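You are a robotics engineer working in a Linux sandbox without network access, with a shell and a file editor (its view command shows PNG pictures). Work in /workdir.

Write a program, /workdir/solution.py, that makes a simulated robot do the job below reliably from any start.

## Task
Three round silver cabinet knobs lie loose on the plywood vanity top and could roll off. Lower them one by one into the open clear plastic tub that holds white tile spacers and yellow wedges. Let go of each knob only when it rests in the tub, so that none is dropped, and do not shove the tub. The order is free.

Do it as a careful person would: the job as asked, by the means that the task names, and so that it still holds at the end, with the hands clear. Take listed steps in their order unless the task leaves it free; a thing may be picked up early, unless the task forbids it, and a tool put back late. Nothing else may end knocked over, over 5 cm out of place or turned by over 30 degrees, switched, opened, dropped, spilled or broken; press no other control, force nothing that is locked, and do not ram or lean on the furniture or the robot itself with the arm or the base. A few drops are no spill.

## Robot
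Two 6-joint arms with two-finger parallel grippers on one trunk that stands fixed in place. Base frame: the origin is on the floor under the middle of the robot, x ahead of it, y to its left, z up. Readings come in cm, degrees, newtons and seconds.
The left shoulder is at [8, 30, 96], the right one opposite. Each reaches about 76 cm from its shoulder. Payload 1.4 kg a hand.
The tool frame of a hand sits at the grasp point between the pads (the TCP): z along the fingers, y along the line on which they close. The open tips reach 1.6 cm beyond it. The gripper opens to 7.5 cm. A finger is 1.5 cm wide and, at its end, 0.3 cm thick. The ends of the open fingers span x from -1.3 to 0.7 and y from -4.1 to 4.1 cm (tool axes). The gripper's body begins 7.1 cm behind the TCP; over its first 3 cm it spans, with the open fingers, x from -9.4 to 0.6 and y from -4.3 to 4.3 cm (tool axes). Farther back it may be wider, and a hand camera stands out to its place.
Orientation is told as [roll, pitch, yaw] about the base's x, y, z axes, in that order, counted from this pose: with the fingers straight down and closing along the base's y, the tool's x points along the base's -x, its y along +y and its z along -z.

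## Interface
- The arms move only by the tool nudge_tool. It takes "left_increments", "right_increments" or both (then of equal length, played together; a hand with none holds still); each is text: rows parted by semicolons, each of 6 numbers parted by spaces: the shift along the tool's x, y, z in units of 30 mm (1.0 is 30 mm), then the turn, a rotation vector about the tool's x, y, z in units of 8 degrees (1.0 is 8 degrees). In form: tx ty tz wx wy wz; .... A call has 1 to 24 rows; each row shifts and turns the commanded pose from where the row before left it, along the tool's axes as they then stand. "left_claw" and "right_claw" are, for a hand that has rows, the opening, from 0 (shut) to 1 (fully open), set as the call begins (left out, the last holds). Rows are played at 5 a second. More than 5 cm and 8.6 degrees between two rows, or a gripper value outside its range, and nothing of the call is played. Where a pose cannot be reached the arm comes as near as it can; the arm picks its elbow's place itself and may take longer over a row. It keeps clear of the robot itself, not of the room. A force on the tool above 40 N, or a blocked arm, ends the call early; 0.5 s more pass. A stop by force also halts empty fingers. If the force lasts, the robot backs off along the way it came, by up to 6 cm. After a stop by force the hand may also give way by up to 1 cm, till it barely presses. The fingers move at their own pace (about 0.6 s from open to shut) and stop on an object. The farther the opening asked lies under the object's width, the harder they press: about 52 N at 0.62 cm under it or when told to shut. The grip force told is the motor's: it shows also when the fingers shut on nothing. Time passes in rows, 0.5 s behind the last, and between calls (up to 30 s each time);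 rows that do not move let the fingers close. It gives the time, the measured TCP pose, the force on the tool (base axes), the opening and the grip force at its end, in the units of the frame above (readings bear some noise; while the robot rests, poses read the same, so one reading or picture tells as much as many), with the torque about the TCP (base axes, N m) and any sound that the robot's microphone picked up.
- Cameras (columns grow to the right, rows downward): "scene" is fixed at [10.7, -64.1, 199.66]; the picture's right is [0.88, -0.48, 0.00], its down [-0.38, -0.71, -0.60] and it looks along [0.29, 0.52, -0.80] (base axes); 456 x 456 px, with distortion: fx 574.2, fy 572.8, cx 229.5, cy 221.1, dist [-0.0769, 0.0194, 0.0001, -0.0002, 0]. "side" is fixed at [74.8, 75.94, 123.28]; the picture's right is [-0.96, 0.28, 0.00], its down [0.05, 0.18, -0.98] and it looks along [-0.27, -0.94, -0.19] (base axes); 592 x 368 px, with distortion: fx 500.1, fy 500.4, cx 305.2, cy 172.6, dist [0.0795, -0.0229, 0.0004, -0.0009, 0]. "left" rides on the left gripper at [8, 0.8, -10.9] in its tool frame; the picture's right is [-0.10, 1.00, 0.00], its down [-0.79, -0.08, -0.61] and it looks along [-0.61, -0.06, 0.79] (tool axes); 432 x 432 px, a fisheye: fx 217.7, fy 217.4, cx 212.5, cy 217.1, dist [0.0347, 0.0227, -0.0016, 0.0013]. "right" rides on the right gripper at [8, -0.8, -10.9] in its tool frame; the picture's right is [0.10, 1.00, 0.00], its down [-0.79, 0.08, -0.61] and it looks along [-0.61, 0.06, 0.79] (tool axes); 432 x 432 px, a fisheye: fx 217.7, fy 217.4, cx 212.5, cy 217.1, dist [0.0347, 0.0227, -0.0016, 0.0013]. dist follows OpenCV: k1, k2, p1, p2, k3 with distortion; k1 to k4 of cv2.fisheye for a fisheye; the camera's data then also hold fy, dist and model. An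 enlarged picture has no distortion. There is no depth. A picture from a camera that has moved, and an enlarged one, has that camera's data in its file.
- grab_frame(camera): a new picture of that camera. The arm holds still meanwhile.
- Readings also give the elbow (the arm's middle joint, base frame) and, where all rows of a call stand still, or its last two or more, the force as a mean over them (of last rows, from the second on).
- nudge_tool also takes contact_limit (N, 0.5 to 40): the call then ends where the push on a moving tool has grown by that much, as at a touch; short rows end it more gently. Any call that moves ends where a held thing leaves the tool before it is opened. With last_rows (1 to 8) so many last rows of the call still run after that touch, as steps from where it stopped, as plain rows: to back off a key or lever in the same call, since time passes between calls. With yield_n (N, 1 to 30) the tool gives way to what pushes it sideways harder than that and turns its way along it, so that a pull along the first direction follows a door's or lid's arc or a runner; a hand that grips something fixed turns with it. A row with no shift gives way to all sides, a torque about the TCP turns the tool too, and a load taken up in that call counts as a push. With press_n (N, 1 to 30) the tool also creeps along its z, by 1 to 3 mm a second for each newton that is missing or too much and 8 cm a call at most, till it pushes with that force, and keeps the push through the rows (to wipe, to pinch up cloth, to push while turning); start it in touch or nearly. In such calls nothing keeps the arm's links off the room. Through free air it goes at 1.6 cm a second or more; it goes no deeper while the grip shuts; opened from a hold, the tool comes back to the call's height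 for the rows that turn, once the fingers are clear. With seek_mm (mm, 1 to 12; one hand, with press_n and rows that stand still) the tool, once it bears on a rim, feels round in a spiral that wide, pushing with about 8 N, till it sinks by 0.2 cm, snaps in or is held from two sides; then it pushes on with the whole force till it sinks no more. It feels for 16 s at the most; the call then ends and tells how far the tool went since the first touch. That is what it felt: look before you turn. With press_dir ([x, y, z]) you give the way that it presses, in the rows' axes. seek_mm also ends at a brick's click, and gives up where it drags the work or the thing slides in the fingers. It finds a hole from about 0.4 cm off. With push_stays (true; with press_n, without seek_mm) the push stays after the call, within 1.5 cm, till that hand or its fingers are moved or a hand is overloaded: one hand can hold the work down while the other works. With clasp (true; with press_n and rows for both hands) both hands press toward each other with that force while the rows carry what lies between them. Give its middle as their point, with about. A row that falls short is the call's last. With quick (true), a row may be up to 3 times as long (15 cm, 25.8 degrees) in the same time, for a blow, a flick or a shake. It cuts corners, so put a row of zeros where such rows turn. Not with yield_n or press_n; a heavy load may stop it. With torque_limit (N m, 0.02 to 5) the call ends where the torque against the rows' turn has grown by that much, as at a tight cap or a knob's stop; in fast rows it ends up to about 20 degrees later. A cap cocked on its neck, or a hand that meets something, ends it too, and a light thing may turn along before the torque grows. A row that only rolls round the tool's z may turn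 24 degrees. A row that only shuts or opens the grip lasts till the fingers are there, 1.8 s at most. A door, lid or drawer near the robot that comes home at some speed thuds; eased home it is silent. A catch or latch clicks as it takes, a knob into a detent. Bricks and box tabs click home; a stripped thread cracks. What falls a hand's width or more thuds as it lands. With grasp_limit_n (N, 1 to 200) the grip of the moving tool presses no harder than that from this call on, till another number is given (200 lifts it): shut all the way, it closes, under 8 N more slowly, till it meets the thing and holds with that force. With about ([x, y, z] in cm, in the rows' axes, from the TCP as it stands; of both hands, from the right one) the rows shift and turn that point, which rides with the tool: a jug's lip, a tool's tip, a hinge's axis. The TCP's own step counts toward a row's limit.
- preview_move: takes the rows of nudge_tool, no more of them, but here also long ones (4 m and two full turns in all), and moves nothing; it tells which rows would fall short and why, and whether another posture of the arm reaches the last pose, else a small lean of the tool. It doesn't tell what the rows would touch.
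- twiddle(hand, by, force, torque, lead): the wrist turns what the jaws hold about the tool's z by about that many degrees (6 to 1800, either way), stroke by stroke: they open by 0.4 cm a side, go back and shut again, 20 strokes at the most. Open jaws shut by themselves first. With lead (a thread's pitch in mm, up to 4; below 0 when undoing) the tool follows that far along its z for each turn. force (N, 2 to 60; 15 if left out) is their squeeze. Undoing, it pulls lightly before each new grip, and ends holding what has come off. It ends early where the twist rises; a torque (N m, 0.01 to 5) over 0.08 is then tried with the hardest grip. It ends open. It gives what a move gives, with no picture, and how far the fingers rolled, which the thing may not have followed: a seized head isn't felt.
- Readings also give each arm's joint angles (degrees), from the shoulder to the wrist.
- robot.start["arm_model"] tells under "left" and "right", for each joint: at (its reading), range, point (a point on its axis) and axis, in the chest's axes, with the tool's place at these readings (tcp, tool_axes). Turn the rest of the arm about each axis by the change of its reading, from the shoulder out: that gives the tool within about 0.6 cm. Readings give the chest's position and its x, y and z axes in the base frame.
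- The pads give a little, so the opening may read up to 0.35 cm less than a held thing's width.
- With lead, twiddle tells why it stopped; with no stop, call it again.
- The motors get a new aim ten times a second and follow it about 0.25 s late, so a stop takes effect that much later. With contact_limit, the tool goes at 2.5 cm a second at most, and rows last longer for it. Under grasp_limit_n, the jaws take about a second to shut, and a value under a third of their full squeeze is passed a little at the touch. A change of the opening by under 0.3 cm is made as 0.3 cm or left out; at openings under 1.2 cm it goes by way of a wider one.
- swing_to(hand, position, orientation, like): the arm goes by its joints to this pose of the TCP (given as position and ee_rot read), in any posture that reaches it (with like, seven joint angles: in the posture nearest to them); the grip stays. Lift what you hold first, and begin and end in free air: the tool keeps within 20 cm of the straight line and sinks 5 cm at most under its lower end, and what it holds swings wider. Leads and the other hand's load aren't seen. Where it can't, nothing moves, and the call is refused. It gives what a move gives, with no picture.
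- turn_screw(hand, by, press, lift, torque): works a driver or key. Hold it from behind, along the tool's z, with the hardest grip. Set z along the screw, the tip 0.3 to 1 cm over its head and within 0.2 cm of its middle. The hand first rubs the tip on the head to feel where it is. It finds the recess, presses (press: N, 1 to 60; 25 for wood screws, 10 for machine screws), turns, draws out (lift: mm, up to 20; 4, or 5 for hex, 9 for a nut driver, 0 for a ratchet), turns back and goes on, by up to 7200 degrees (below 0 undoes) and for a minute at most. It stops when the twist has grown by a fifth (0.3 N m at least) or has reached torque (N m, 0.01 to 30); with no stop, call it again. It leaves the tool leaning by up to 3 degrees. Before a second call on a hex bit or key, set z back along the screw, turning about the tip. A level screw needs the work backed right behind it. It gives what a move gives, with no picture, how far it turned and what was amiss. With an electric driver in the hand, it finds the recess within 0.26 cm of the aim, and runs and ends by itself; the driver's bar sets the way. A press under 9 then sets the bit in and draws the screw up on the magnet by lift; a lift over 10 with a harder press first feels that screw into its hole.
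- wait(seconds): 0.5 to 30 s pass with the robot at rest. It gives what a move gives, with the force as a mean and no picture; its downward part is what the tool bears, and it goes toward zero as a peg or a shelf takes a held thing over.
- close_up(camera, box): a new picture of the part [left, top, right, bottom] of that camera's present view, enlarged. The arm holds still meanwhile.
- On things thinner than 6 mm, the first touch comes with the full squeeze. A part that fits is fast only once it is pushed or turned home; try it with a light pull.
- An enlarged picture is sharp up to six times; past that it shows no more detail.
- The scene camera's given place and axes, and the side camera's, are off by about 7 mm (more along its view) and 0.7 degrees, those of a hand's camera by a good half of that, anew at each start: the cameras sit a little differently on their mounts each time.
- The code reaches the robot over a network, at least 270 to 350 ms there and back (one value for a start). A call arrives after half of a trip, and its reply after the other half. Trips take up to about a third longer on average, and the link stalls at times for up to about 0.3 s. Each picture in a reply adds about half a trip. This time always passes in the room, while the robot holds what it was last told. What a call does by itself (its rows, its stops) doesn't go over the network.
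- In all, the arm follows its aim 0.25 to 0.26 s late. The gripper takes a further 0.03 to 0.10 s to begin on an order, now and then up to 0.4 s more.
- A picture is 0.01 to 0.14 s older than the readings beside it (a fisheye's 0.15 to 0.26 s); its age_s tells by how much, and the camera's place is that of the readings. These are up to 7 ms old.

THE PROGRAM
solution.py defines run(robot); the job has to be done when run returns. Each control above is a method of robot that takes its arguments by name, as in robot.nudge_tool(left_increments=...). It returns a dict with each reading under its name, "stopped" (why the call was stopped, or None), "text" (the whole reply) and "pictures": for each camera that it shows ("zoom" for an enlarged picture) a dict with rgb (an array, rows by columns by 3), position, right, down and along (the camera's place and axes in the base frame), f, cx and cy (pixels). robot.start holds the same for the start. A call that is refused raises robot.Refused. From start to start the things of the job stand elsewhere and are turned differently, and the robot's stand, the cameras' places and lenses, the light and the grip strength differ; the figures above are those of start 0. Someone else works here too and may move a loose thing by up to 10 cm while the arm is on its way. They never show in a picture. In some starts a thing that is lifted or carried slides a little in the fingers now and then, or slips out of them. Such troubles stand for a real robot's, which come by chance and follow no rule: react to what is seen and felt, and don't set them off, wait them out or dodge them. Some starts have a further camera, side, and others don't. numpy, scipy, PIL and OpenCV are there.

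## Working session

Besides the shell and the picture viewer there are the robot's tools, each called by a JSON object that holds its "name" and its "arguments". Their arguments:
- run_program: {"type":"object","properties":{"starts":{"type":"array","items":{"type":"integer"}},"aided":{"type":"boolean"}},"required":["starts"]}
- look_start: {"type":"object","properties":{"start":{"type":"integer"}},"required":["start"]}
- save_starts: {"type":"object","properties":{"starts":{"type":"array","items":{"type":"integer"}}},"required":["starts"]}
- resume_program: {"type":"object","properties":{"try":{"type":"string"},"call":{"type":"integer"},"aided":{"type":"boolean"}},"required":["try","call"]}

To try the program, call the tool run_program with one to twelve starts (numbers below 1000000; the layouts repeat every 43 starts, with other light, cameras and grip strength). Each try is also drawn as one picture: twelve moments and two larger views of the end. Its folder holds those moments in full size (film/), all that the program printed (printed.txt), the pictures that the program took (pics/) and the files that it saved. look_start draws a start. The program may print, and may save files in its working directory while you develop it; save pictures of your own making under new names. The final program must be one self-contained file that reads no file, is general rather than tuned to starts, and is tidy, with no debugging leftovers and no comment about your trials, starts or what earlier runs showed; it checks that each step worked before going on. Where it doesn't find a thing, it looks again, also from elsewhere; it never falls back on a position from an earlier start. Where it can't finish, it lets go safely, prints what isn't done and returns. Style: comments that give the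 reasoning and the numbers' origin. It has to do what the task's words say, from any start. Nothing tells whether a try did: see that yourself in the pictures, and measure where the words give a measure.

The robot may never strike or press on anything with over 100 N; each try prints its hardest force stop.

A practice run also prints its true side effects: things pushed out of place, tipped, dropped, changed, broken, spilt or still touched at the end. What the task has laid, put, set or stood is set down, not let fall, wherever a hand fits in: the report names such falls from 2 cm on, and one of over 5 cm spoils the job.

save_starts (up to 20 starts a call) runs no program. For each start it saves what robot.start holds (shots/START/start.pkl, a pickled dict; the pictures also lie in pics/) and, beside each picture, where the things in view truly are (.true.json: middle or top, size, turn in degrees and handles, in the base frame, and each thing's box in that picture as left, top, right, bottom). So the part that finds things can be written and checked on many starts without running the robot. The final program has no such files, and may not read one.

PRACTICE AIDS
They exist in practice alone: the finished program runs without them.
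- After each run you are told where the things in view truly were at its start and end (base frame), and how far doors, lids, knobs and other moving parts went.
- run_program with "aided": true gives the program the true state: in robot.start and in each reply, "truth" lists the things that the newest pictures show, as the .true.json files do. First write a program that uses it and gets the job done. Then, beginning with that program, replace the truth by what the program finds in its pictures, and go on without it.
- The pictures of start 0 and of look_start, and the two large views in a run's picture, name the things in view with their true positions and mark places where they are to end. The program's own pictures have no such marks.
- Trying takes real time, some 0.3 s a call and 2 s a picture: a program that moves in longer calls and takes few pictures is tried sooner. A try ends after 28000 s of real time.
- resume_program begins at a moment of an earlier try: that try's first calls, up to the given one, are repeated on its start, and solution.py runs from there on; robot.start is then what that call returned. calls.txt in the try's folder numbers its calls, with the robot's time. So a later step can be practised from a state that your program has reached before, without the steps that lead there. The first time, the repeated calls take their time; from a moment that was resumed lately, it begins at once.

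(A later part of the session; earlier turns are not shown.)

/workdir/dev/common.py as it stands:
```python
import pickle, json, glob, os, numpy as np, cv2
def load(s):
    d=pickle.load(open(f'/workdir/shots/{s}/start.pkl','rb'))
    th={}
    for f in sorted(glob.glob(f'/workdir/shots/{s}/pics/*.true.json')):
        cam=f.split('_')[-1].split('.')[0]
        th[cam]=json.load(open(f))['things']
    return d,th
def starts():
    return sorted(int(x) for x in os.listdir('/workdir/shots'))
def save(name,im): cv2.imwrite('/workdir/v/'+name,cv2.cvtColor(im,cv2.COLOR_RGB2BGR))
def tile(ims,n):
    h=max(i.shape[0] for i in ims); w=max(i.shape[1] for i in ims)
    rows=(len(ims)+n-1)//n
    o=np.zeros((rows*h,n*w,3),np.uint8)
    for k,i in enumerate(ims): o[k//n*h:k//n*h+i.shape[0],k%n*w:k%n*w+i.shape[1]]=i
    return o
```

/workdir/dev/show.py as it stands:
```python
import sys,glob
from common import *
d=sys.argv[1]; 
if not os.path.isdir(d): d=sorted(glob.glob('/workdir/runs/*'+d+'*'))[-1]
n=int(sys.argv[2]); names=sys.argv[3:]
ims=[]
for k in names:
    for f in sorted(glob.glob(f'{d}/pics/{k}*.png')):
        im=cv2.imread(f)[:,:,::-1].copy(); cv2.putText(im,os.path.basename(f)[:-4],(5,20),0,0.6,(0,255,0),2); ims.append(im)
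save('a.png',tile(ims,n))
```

View /workdir/v/sc0.png

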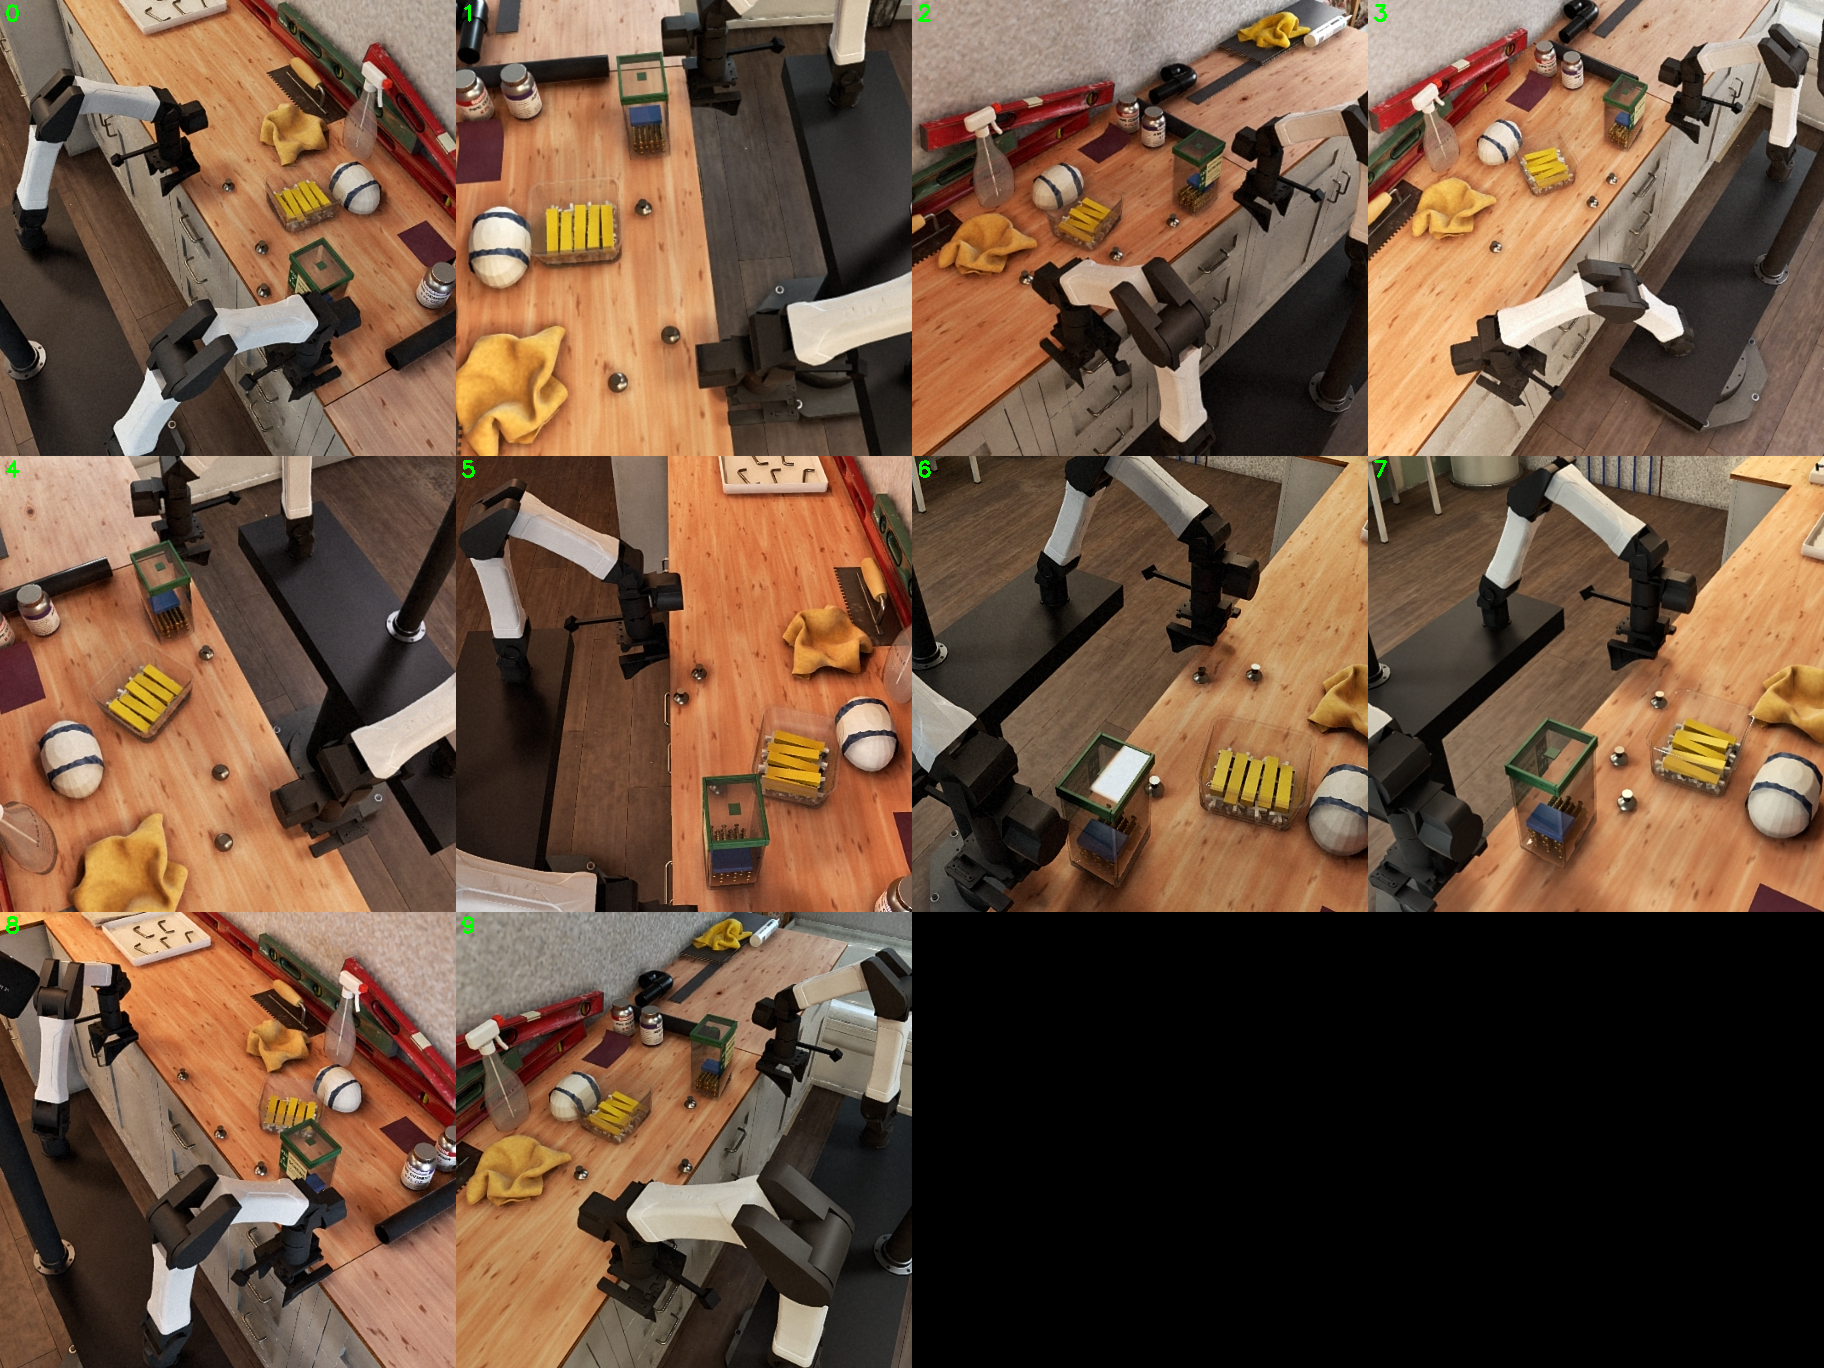

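View /workdir/v/sc1.png

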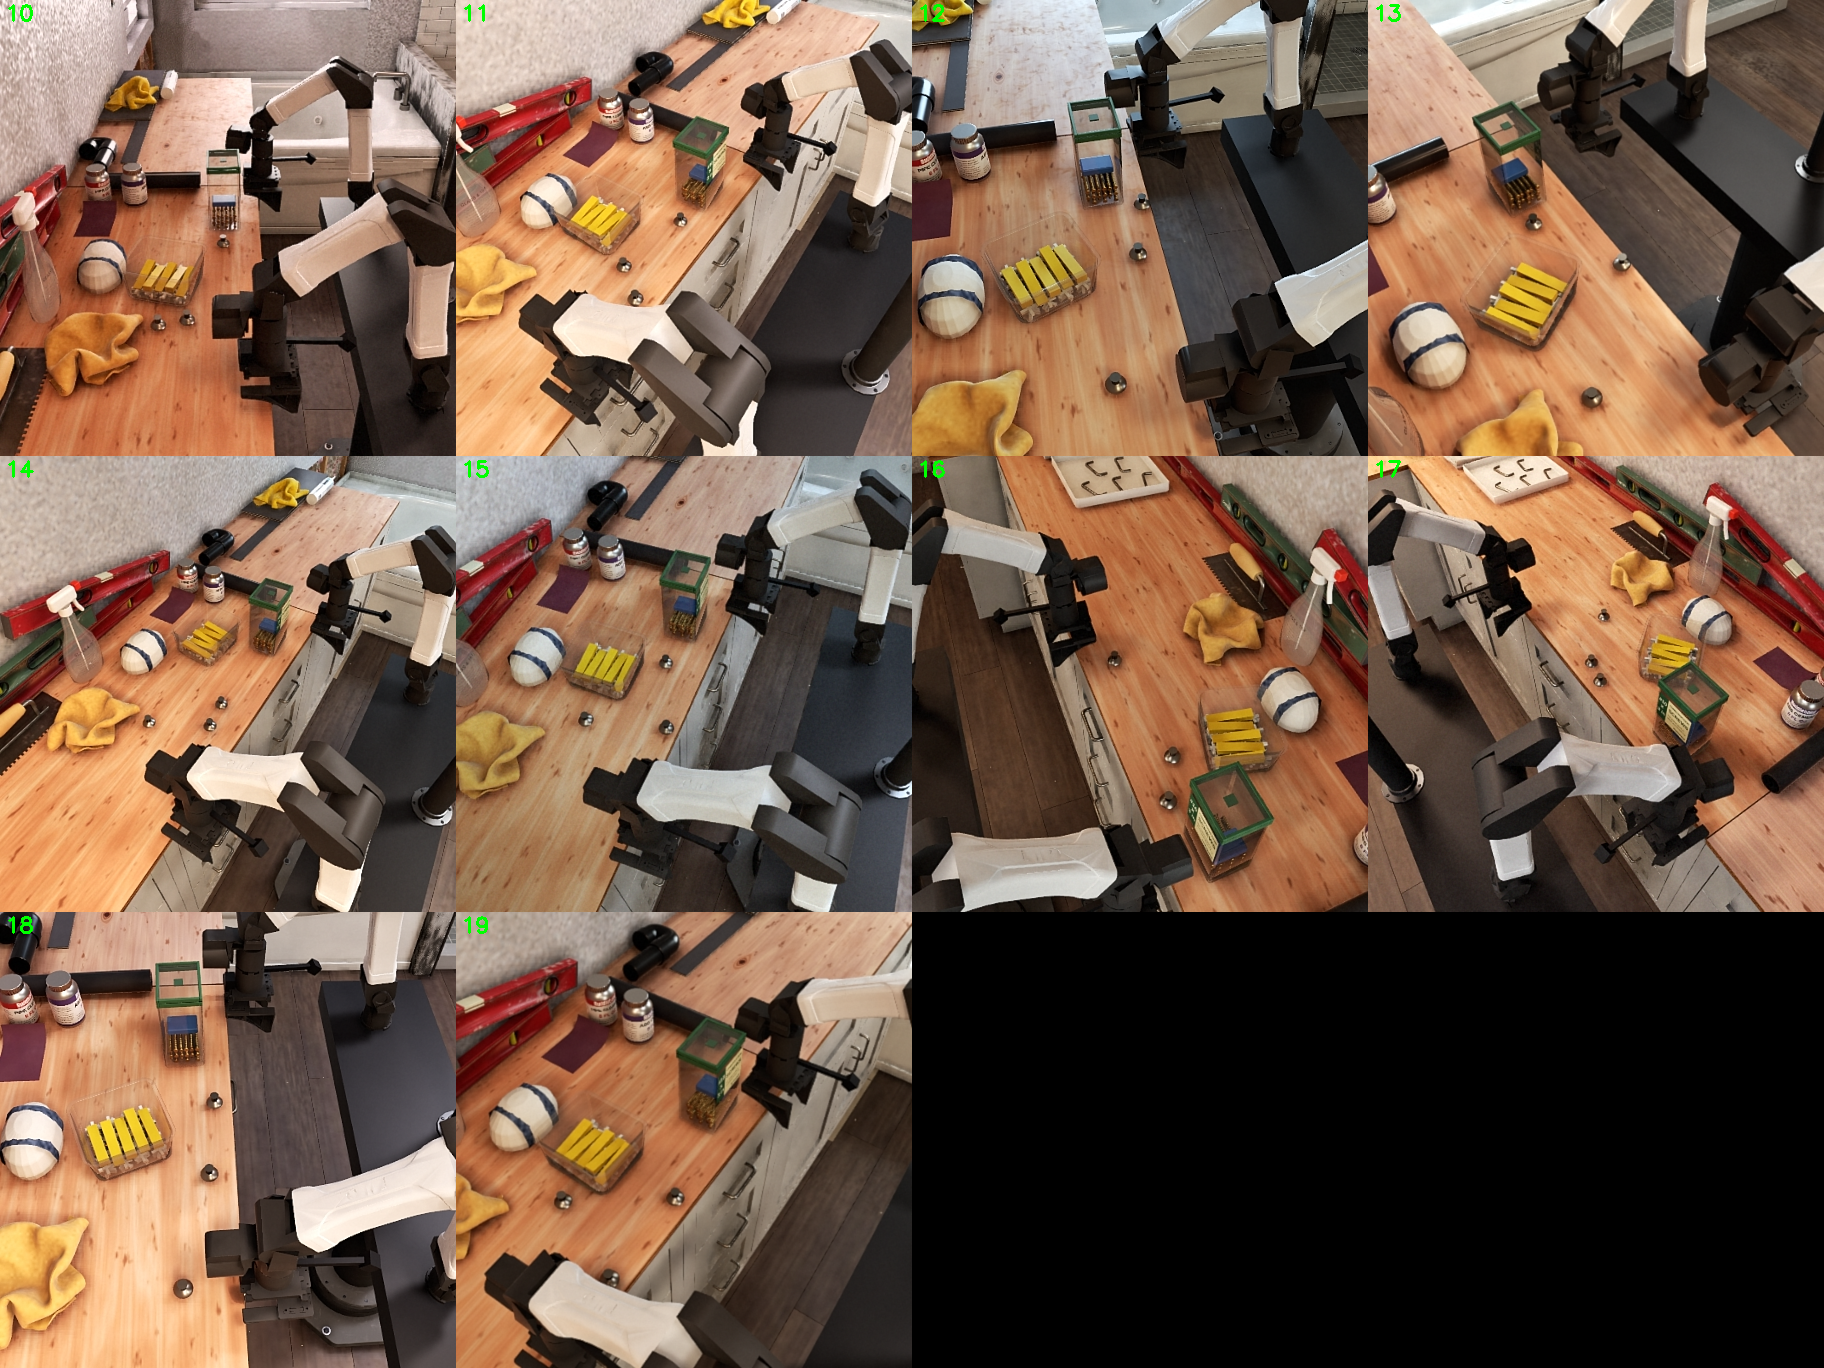

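```bash
cd /workdir/dev; cat > t1.py <<'E'
from common import *
np.set_printoptions(precision=1,suppress=True,linewidth=200)
names={}
for s in starts():
    d,th=load(s)
    al={}
    for cam,l in th.items():
        for t in l:
            al[(t['name'],tuple(t['centre']))]=t
    for t in al.values(): names.setdefault(t['name'],set()).add(s)
    ks=[t['centre'][:2] for t in al.values() if 'knob' in t['name']]
    tub=[t for t in al.values() if 'tub' in t['name']][0]
    sc=np.array([t['centre'] for t in al.values() if 'construction' in t['name']])
    box=[t for t in al.values() if 'box' in t['name']]
    print(s,'tub',tub['centre'][:2],tub['yaw'],'knobs',ks,'screws',sc.mean(0)[:2] if len(sc) else None,[(b['centre'],b['size'],b['yaw']) for b in box],'L',d['left_position'],'R',d['right_position'],list(d['pictures']))
print(names)
E
python t1.py; cat ../runs/005_start18/printed.txt | head -30; ls ../runs/005_start18
```

```text
0 tub [66.5, 4.9] -94.0 knobs [[54.1, 18.9], [46.7, -11.1], [52.0, -1.1]] screws [ 51.7 -19.7] [] L [39.66, 29.98, 88.68] R [39.83, -30.05, 88.55] ['scene', 'right', 'left', 'side']
1 tub [61.5, 0.7] -90.0 knobs [[56.1, 27.4], [50.3, -3.7], [47.3, 20.5]] screws [ 46.7 -19.7] [] L [30.6, 30.23, 88.48] R [30.69, -30.22, 88.44] ['scene', 'right', 'left', 'side']
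2 tub [61.2, 5.4] 14.0 knobs [[58.4, 26.0], [47.2, -10.0], [49.2, 7.1]] screws [ 46.7 -19.7] [] L [30.73, 30.01, 88.54] R [30.65, -29.8, 88.46] ['scene', 'right', 'left', 'side']
3 tub [59.2, 7.9] 57.0 knobs [[55.8, 34.2], [42.8, 0.5], [43.0, 9.7]] screws [ 46.6 -14.8] [] L [27.0, 58.4, 88.78] R [30.84, -29.97, 88.49] ['scene', 'right', 'left', 'side']
4 tub [54.1, -3.4] -60.0 knobs [[51.5, 26.7], [39.5, -9.0], [47.0, 15.2]] screws [ 41.6 -19.8] [] L [30.54, 29.97, 88.48] R [29.2, -37.79, 88.45] ['scene', 'right', 'left', 'side']
5 tub [61.0, 1.3] 163.0 knobs [[41.7, 18.3], [47.6, -1.6], [45.5, 24.5]] screws [ 46.6 -14.8] [] L [30.0, 30.06, 88.55] R [30.29, -29.77, 88.44] ['scene', 'right', 'left', 'side']
6 tub [66.4, -0.1] -77.0 knobs [[56.9, 24.5], [53.6, -7.6], [48.6, 18.8]] screws [ 51.7 -19.7] [] L [39.6, 29.96, 88.64] R [39.82, -29.71, 88.57] ['scene', 'right', 'left', 'side']
7 tub [65.4, 9.4] -175.0 knobs [[53.6, 18.9], [59.5, -4.7], [54.0, 2.8]] screws [ 51.6 -14.8] [] L [39.75, 30.05, 88.6] R [39.37, -30.27, 88.46] ['scene', 'right', 'left', 'side']
8 tub [59.7, 6.2] 47.0 knobs [[43.8, 33.9], [44.2, -4.3], [41.9, 10.3]] screws [ 46.6 -14.8] [] L [27.77, 57.83, 88.39] R [30.71, -30.01, 88.47] ['scene', 'right', 'left', 'side']
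9 tub [63.0, -2.4] -2.0 knobs [[59.9, 15.5], [49.8, -15.5], [41.1, 3.1]] screws [ 46.7 -24.7] [] L [30.65, 29.83, 88.5] R [29.45, -37.9, 88.51] ['scene', 'right', 'left', 'side']
10 tub [55.8, 1.8] -104.0 knobs [[56.1, 14.7], [43.6, -14.0], [50.4, 13.2]] screws [ 41.6 -24.8] [] L [30.62, 30.03, 88.43] R [29.27, -37.59, 88.39] ['scene', 'right', 'left', 'side']
11 tub [56.5, 0.7] -90.0 knobs [[38.9, 11.8], [42.5, -9.8], [45.6, 6.8]] screws [ 41.6 -19.8] [] L [30.61, 29.97, 88.43] R [29.31, -37.64, 88.43] ['scene', 'right', 'left', 'side']
12 tub [60.3, 1.4] 112.0 knobs [[51.5, 21.9], [41.1, -14.1], [44.0, -2.0]] screws [ 46.7 -19.7] [] L [30.63, 30.02, 88.56] R [30.71, -30.15, 88.48] ['scene', 'right', 'left', 'side']
13 tub [64.0, -1.2] -58.0 knobs [[63.6, 17.9], [54.5, -16.2], [46.1, 0.2]] screws [ 52.  -24.7] [] L [39.81, 30.02, 88.49] R [30.34, -30.06, 88.45] ['scene', 'right', 'left', 'side']
14 tub [62.8, -15.2] -5.0 knobs [[60.3, 14.8], [48.2, 1.2], [47.1, 8.2]] screws [ 46.7 -24.7] [] L [30.65, 30.01, 88.51] R [29.25, -37.83, 88.44] ['scene', 'right', 'left', 'side']
15 tub [59.7, -0.3] -88.0 knobs [[41.9, 8.0], [48.4, -7.3], [58.1, 12.3]] screws [ 46.7 -19.7] [] L [30.85, 30.0, 88.45] R [30.68, -29.9, 88.43] ['scene', 'right', 'left', 'side']
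16 tub [66.0, -7.1] -15.0 knobs [[51.5, 21.1], [49.4, -13.9], [53.7, -5.7]] screws [ 51.7 -24.7] [] L [39.68, 29.96, 88.8] R [30.69, -29.89, 88.44] ['scene', 'right', 'left', 'side']
17 tub [59.9, -7.0] 130.0 knobs [[55.5, 14.7], [44.3, 3.2], [42.9, -2.7]] screws [ 46.7 -24.7] [] L [30.6, 30.2, 88.49] R [29.26, -37.78, 88.45] ['scene', 'right', 'left', 'side']
18 tub [58.9, 2.8] 111.0 knobs [[48.8, 29.8], [42.8, -5.6], [44.2, 9.8]] screws [ 46.7 -19.7] [] L [30.65, 30.0, 88.43] R [30.68, -30.04, 88.39] ['scene', 'right', 'left', 'side']
19 tub [64.3, 1.2] -90.0 knobs [[47.4, 18.4], [47.4, 0.4], [62.9, 11.7]] screws [ 51.7 -19.7] [] L [39.77, 30.09, 88.67] R [39.8, -30.13, 88.56] ['scene', 'right', 'left', 'side']
{'cabinet knob': {0, 1, 2, 3, 4, 5, 6, 7, 8, 9, 10, 11, 12, 13, 14, 15, 16, 17, 18, 19}, 'clear plastic tub': {0, 1, 2, 3, 4, 5, 6, 7, 8, 9, 10, 11, 12, 13, 14, 15, 16, 17, 18, 19}, 'construction screw': {0, 1, 2, 3, 4, 5, 6, 7, 8, 9, 10, 11, 12, 13, 14, 15, 16, 17, 18, 19}, 'bit holder': {3, 4, 5, 7, 8, 10, 11}}
shift [-0.59 -0.13  0.12] 0.7284992150472848
[48.8 29.8 89.6] -0.2677353387022084 20
move left t 2.0 cmd [30.65 30.   99.43] err [-0.05 -0.09 -0.42] rerr [ 0.01  1.   -0.1 ] F [ 3.3  0.5 -0.7] w 7.49 0.1 None [] [0.5, 4.4, 0.0, 97.8, 78.4, 90.3, -0.3]
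move left t 4.3 cmd [48.91 29.8  98.34] err [-0.27  0.01  0.16] rerr [ 0.19 -0.   -0.26] F [-8.3  0.7 -3.7] w 4.9 0.1 None [] [0.3, 25.8, 0.0, 71.6, 62.6, 90.1, -0.3]
move left t 5.3 cmd [48.91 29.8  95.34] err [0.05 0.1  0.46] rerr [ 0.19 -0.4  -0.16] F [ 5.2 -0.6  2.1] w 4.9 0.0 None [] [0.2, 25.8, 0.0, 77.8, 56.0, 90.0, -0.3]
move left t 7.0 cmd [48.91 29.8  94.84] err [0.08 0.06 0.44] rerr [ 0.18 -0.4  -0.26] F [ 0.  -0.1  1.1] w 4.9 0.0 None [] [0.2, 25.9, 0.0, 78.9, 54.9, 90.1, -0.3]
   LOOK sc 0.62 q 0.59 foot [48.75 29.86 89.99] axis [-1.64 -0.68] tip fwd 0.24 lat 0.05 h 3.54 [('cabin', [48.8, 29.8, 90.8], 0), ('clear', [58.9, 2.8, 93.5], 0), ('cabin', [42.8, -5.6, 90.8], 0), ('cabin', [44.2, 9.8, 90.8], 0)]
move left t 9.2 cmd [48.67 29.75 93.  ] err [0.07 0.1  0.26] rerr [ 0.19 -0.1  -0.26] F [ 3.2 -0.1  2.3] w 4.9 0.0 None [] [0.3, 25.9, 0.0, 83.4, 50.6, 90.0, -0.3]
corr left t 10.3 cmd [48.68 29.73 93.15] err [0.04 0.07 0.  ] rerr [ 0.19 -0.   -0.26] F [ 0.2  0.7 -0.4] w 4.9 0.2 None [] [0.3, 25.9, 0.0, 83.6, 50.5, 90.1, -0.3]
corr left t 11.3 cmd [48.7  29.74 93.38] err [-0.12  0.04 -0.25] rerr [ 0.19  0.3  -0.26] F [-3.   0.4 -0.8] w 4.9 0.0 None [] [0.3, 25.9, 0.0, 83.5, 50.9, 90.1, -0.3]
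   LOOK sc 0.56 q 0.67 foot [49.   29.74 89.79] axis [-3.33 -1.02] tip fwd -0.45 lat 0.08 h 1.63 [('cabin', [48.8, 29.8, 90.8], 0), ('clear', [58.9, 2.8, 93.5], 0), ('cabin', [42.8, -5.6, 90.8], 0), ('cabin', [44.2, 9.8, 90.8], 0)]
move left t 13.1 cmd [49.15 29.66 93.45] err [-0.03  0.12  0.21] rerr [ 0.18 -0.5  -0.26] F [-7.7  1.4 -1.7] w 4.9 0.0 None [] [0.4, 26.3, 0.0, 82.0, 51.3, 90.1, -0.3]
corr left t 14.2 cmd [49.08 29.59 93.08] err [0.13 0.14 0.57] rerr [ 0.18 -0.7  -0.26] F [4.5 0.8 2.9] w 4.9 0.0 None [] [0.4, 26.2, 0.0, 82.1, 51.0, 90.1, -0.2]
corr left t 15.2 cmd [48.93 29.57 92.72] err [0.13 0.15 0.53] rerr [ 0.09 -0.5  -0.3 ] F [ 3.8 -1.4  2.7] w 4.9 0.0 None [] [0.4, 26.2, 0.0, 83.0, 50.3, 90.1, -0.1]
move left t 18.3 cmd [48.93 29.57 92.72] err [0.09 0.09 0.36] rerr [-0.   -0.4  -0.13] F [ 1.  -0.5  0.9] w 2.09 10.4 None [] [0.5, 26.3, 0.0, 83.3, 50.1, 90.1, 0.1]
   LOOK sc 0.57 q 0.63 foot [48.91 29.69 89.8 ] axis [-2.23 -0.73] tip fwd 0.07 lat -0.01 h 1.54 [('cabin', [48.8, 29.7, 90.9], 0), ('clear', [58.9, 2.8, 93.5], 0), ('cabin', [42.8, -5.6, 90.8], 0), ('cabin', [44.2, 9.8, 90.8], 0)]
move left t 20.6 cmd [48.93 29.57 94.72] err [-0.21  0.09 -0.3 ] rerr [ 0.    0.5  -0.13] F [-4.4 -0.1 -1.8] w 2.09 10.2 None [] [0.5, 26.2, 0.0, 80.2, 54.1, 90.1, 0.1]
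move left t 23.3 cmd [48.93 29.57 94.72] err [-0.2   0.08 -0.28] rerr [ 0.    0.5  -0.13] F [-3.3  1.  -1.6] w 2.09 10.9 None [] [0.5, 26.2, 0.0, 80.1, 54.1, 90.1, 0.1]
   LOOK sc 0.61 q 0.70 foot [48.74 29.65 91.11] axis [-3.1  -0.88] tip fwd -0.05 lat 0.02 h 1.59 [('cabin', [48.5, 29.7, 92.2], 1), ('clear', [58.9, 2.8, 93.5], 0), ('cabin', [42.8, -5.6, 90.8], 0), ('cabin', [44.2, 9.8, 90.8], 0)]
move left t 25.4 cmd [48.93 29.57 92.72] err [-0.   0.1  0.4] rerr [-0.   -0.1  -0.13] F [1.  0.3 1.8] w 2.09 10.1 None [] [0.5, 26.3, 0.0, 83.2, 50.4, 90.1, 0.1]
move left t 26.7 cmd [48.93 29.57 92.72] err [0.02 0.06 0.22] rerr [-0.   -0.2  -0.13] F [ 1.8 -0.3  1.9] w 4.9 0.1 None [] [0.5, 26.3, 0.0, 83.6, 50.0, 90.1, 0.1]
   LOOK sc 0.57 q 0.67 foot [48.83 29.65 89.79] axis [-2.71 -0.77] tip fwd 0.08 lat 0.00 h 1.40 [('cabin', [48.7, 29.7, 90.9], 0), ('clear', [58.9, 2.8, 93.5], 0), ('cabin', [42.8, -5.6, 90.8], 0), ('cabin', [44.2, 9.8, 90.8], 0)]
move left t 28.4 cmd [48.85 29.57 92.22] err [0.04 0.11 0.22] rerr [-0.   -0.3  -0.03] F [2.  0.3 1.7] w 4.9 0.1 None [] [0.4, 26.3, 0.0, 84.8, 48.7, 90.1, 0.1]
   LOOK sc 0.55 q 0.69 foot [48.83 29.7  89.78] axis [-3.28 -1.14] tip fwd 0.01 lat 0.00 h 0.91 [('cabin', [48.7, 29.7, 90.9], 0), ('clear', [58.9, 2.8, 93.5], 0), ('cabin', [42.8, -5.6, 90.8], 0), ('cabin', [44.2, 9.8, 90.8], 0)]
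move left t 32.1 cmd [48.85 29.57 92.22] err [-0.03  0.09  0.17] rerr [-0.   -0.1  -0.13] F [-2.4 -0.3 -0.6] w 2.56 10.2 None [] [0.5, 26.3, 0.0, 84.7, 48.9, 90.1, 0.1]
   LOOK sc 0.52 q 0.63 foot [48.77 29.64 89.78] axis [-2.22  0.28] tip fwd -0.03 lat 0.02 h 0.87 [('cabin', [48.7, 29.7, 90.9], 1), ('clear', [58.9, 2.8, 93.5], 0), ('cabin', [42.8, -5.6, 90.8], 0), ('cabin', [44.2, 9.8, 90.8], 0)]
move left t 34.4 cmd [48.85 29.57 94.22] err [-0.14  0.12 -0.39] rerr [ 0.    0.5  -0.13] F [-4.5  0.  -3.7] w 2.56 9.8 None [] [0.5, 26.2, 0.0, 81.5, 52.8, 90.1, 0.1]
move left t 37.0 cmd [48.85 29.57 94.22] err [-0.13  0.09 -0.38] rerr [ 0.    0.5  -0.13] F [-3.4  0.7 -1.1] w 2.56 9.8 None [] [0.5, 26.2, 0.0, 81.5, 52.8, 90.1, 0.1]
   LOOK sc 0.56 q 0.66 foot [48.74 29.64 91.19] axis [-2.94 -0.66] tip fwd -0.10 lat 0.03 h 0.91 [('cabin', [48.5, 29.7, 92.3], 1), ('clear', [58.9, 2.8, 93.5], 0), ('cabin', [42.8, -5.6, 90.8], 0), ('cabin', [44.2, 9.8, 90.8], 0)]
move left t 39.3 cmd [48.85 29.57 92.22] err [0.03 0.05 0.27] rerr [-0.   -0.2  -0.13] F [6.2 0.5 2.1] w 2.56 9.8 None [] [0.5, 26.3, 0.0, 84.6, 48.9, 90.1, 0.1]
calls.txt
film
film.png
log.pkl
pics
printed.txt
solution.py
```

```bash
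cd /workdir/dev; for r in 002_start0 003_start0 004_start0; do echo $r; ls ../runs/$r/pics | grep png | tr '\n' ' '; echo; done; python - <<'E'
from common import *
d,th=load(0)
m=d['arm_model']['left']; print(m)
E
```

```text
002_start0
000_left.png 000_right.png 000_scene.png 000_side.png 012_zoom.png 013_zoom.png 014_zoom.png 015_zoom.png 016_zoom.png 018_side.png 021_side.png 
003_start0
000_left.png 000_right.png 000_scene.png 000_side.png 022_zoom.png 023_left.png 025_left.png 026_zoom.png 031_left.png 032_zoom.png 033_zoom.png 037_left.png 038_zoom.png 039_zoom.png 041_left.png 042_zoom.png 044_zoom.png 046_zoom.png 049_left.png 050_zoom.png 052_left.png 053_zoom.png 055_zoom.png 058_left.png 
004_start0
000_left.png 000_right.png 000_scene.png 000_side.png 007_left.png 008_zoom.png 012_left.png 013_zoom.png 014_zoom.png 017_zoom.png 018_zoom.png 020_zoom.png 023_left.png 024_zoom.png 025_zoom.png 038_zoom.png 039_left.png 043_zoom.png 045_left.png 051_left.png 052_zoom.png 056_left.png 057_zoom.png 058_zoom.png 060_zoom.png 061_zoom.png 064_zoom.png 067_left.png 068_zoom.png 071_zoom.png 075_zoom.png 077_left.png 078_zoom.png 080_zoom.png 
{'at': [0.26, 26.54, 0.0, 93.14, 60.32, 90.41, -0.28], 'range': [[-148.0, 173.0], [-88.0, 118.0], [0.0, 0.0], [2.0, 175.0], [-88.0, 88.0], [2.0, 178.0], [-118.0, 118.0]], 'point': [[6.0, 30.0, -4.09], [8.0, 29.99, 0.0], [8.0, 29.99, 0.0], [19.79, 29.93, 23.62], [44.05, 29.82, 16.7], [48.0, 29.81, 9.3], [44.05, 29.85, 5.77]], 'axis': [[0.0, 0.0, -1.0], [0.0045, 1.0, 0.0], [0.0, 0.0, 0.0], [0.0045, 1.0, 0.0], [0.0045, 1.0, 0.0], [1.0, -0.0045, -0.0001], [0.0, -0.0071, 1.0]], 'slides': [False, False, False, False, False, False, False], 'tcp': [39.65, 29.99, -7.33], 'tool_axes': [[-1.0, 0.0094, 0.0001], [0.0094, 0.9999, 0.0071], [0.0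, 0.0071, -1.0]]}
```

```bash
cd /workdir/dev; python show.py 004_start0 4 007_l 012_l 023_l 039_l 045_l 051_l 056_l 057 067_l 068 077_l 078
```

```text
(no output)
```

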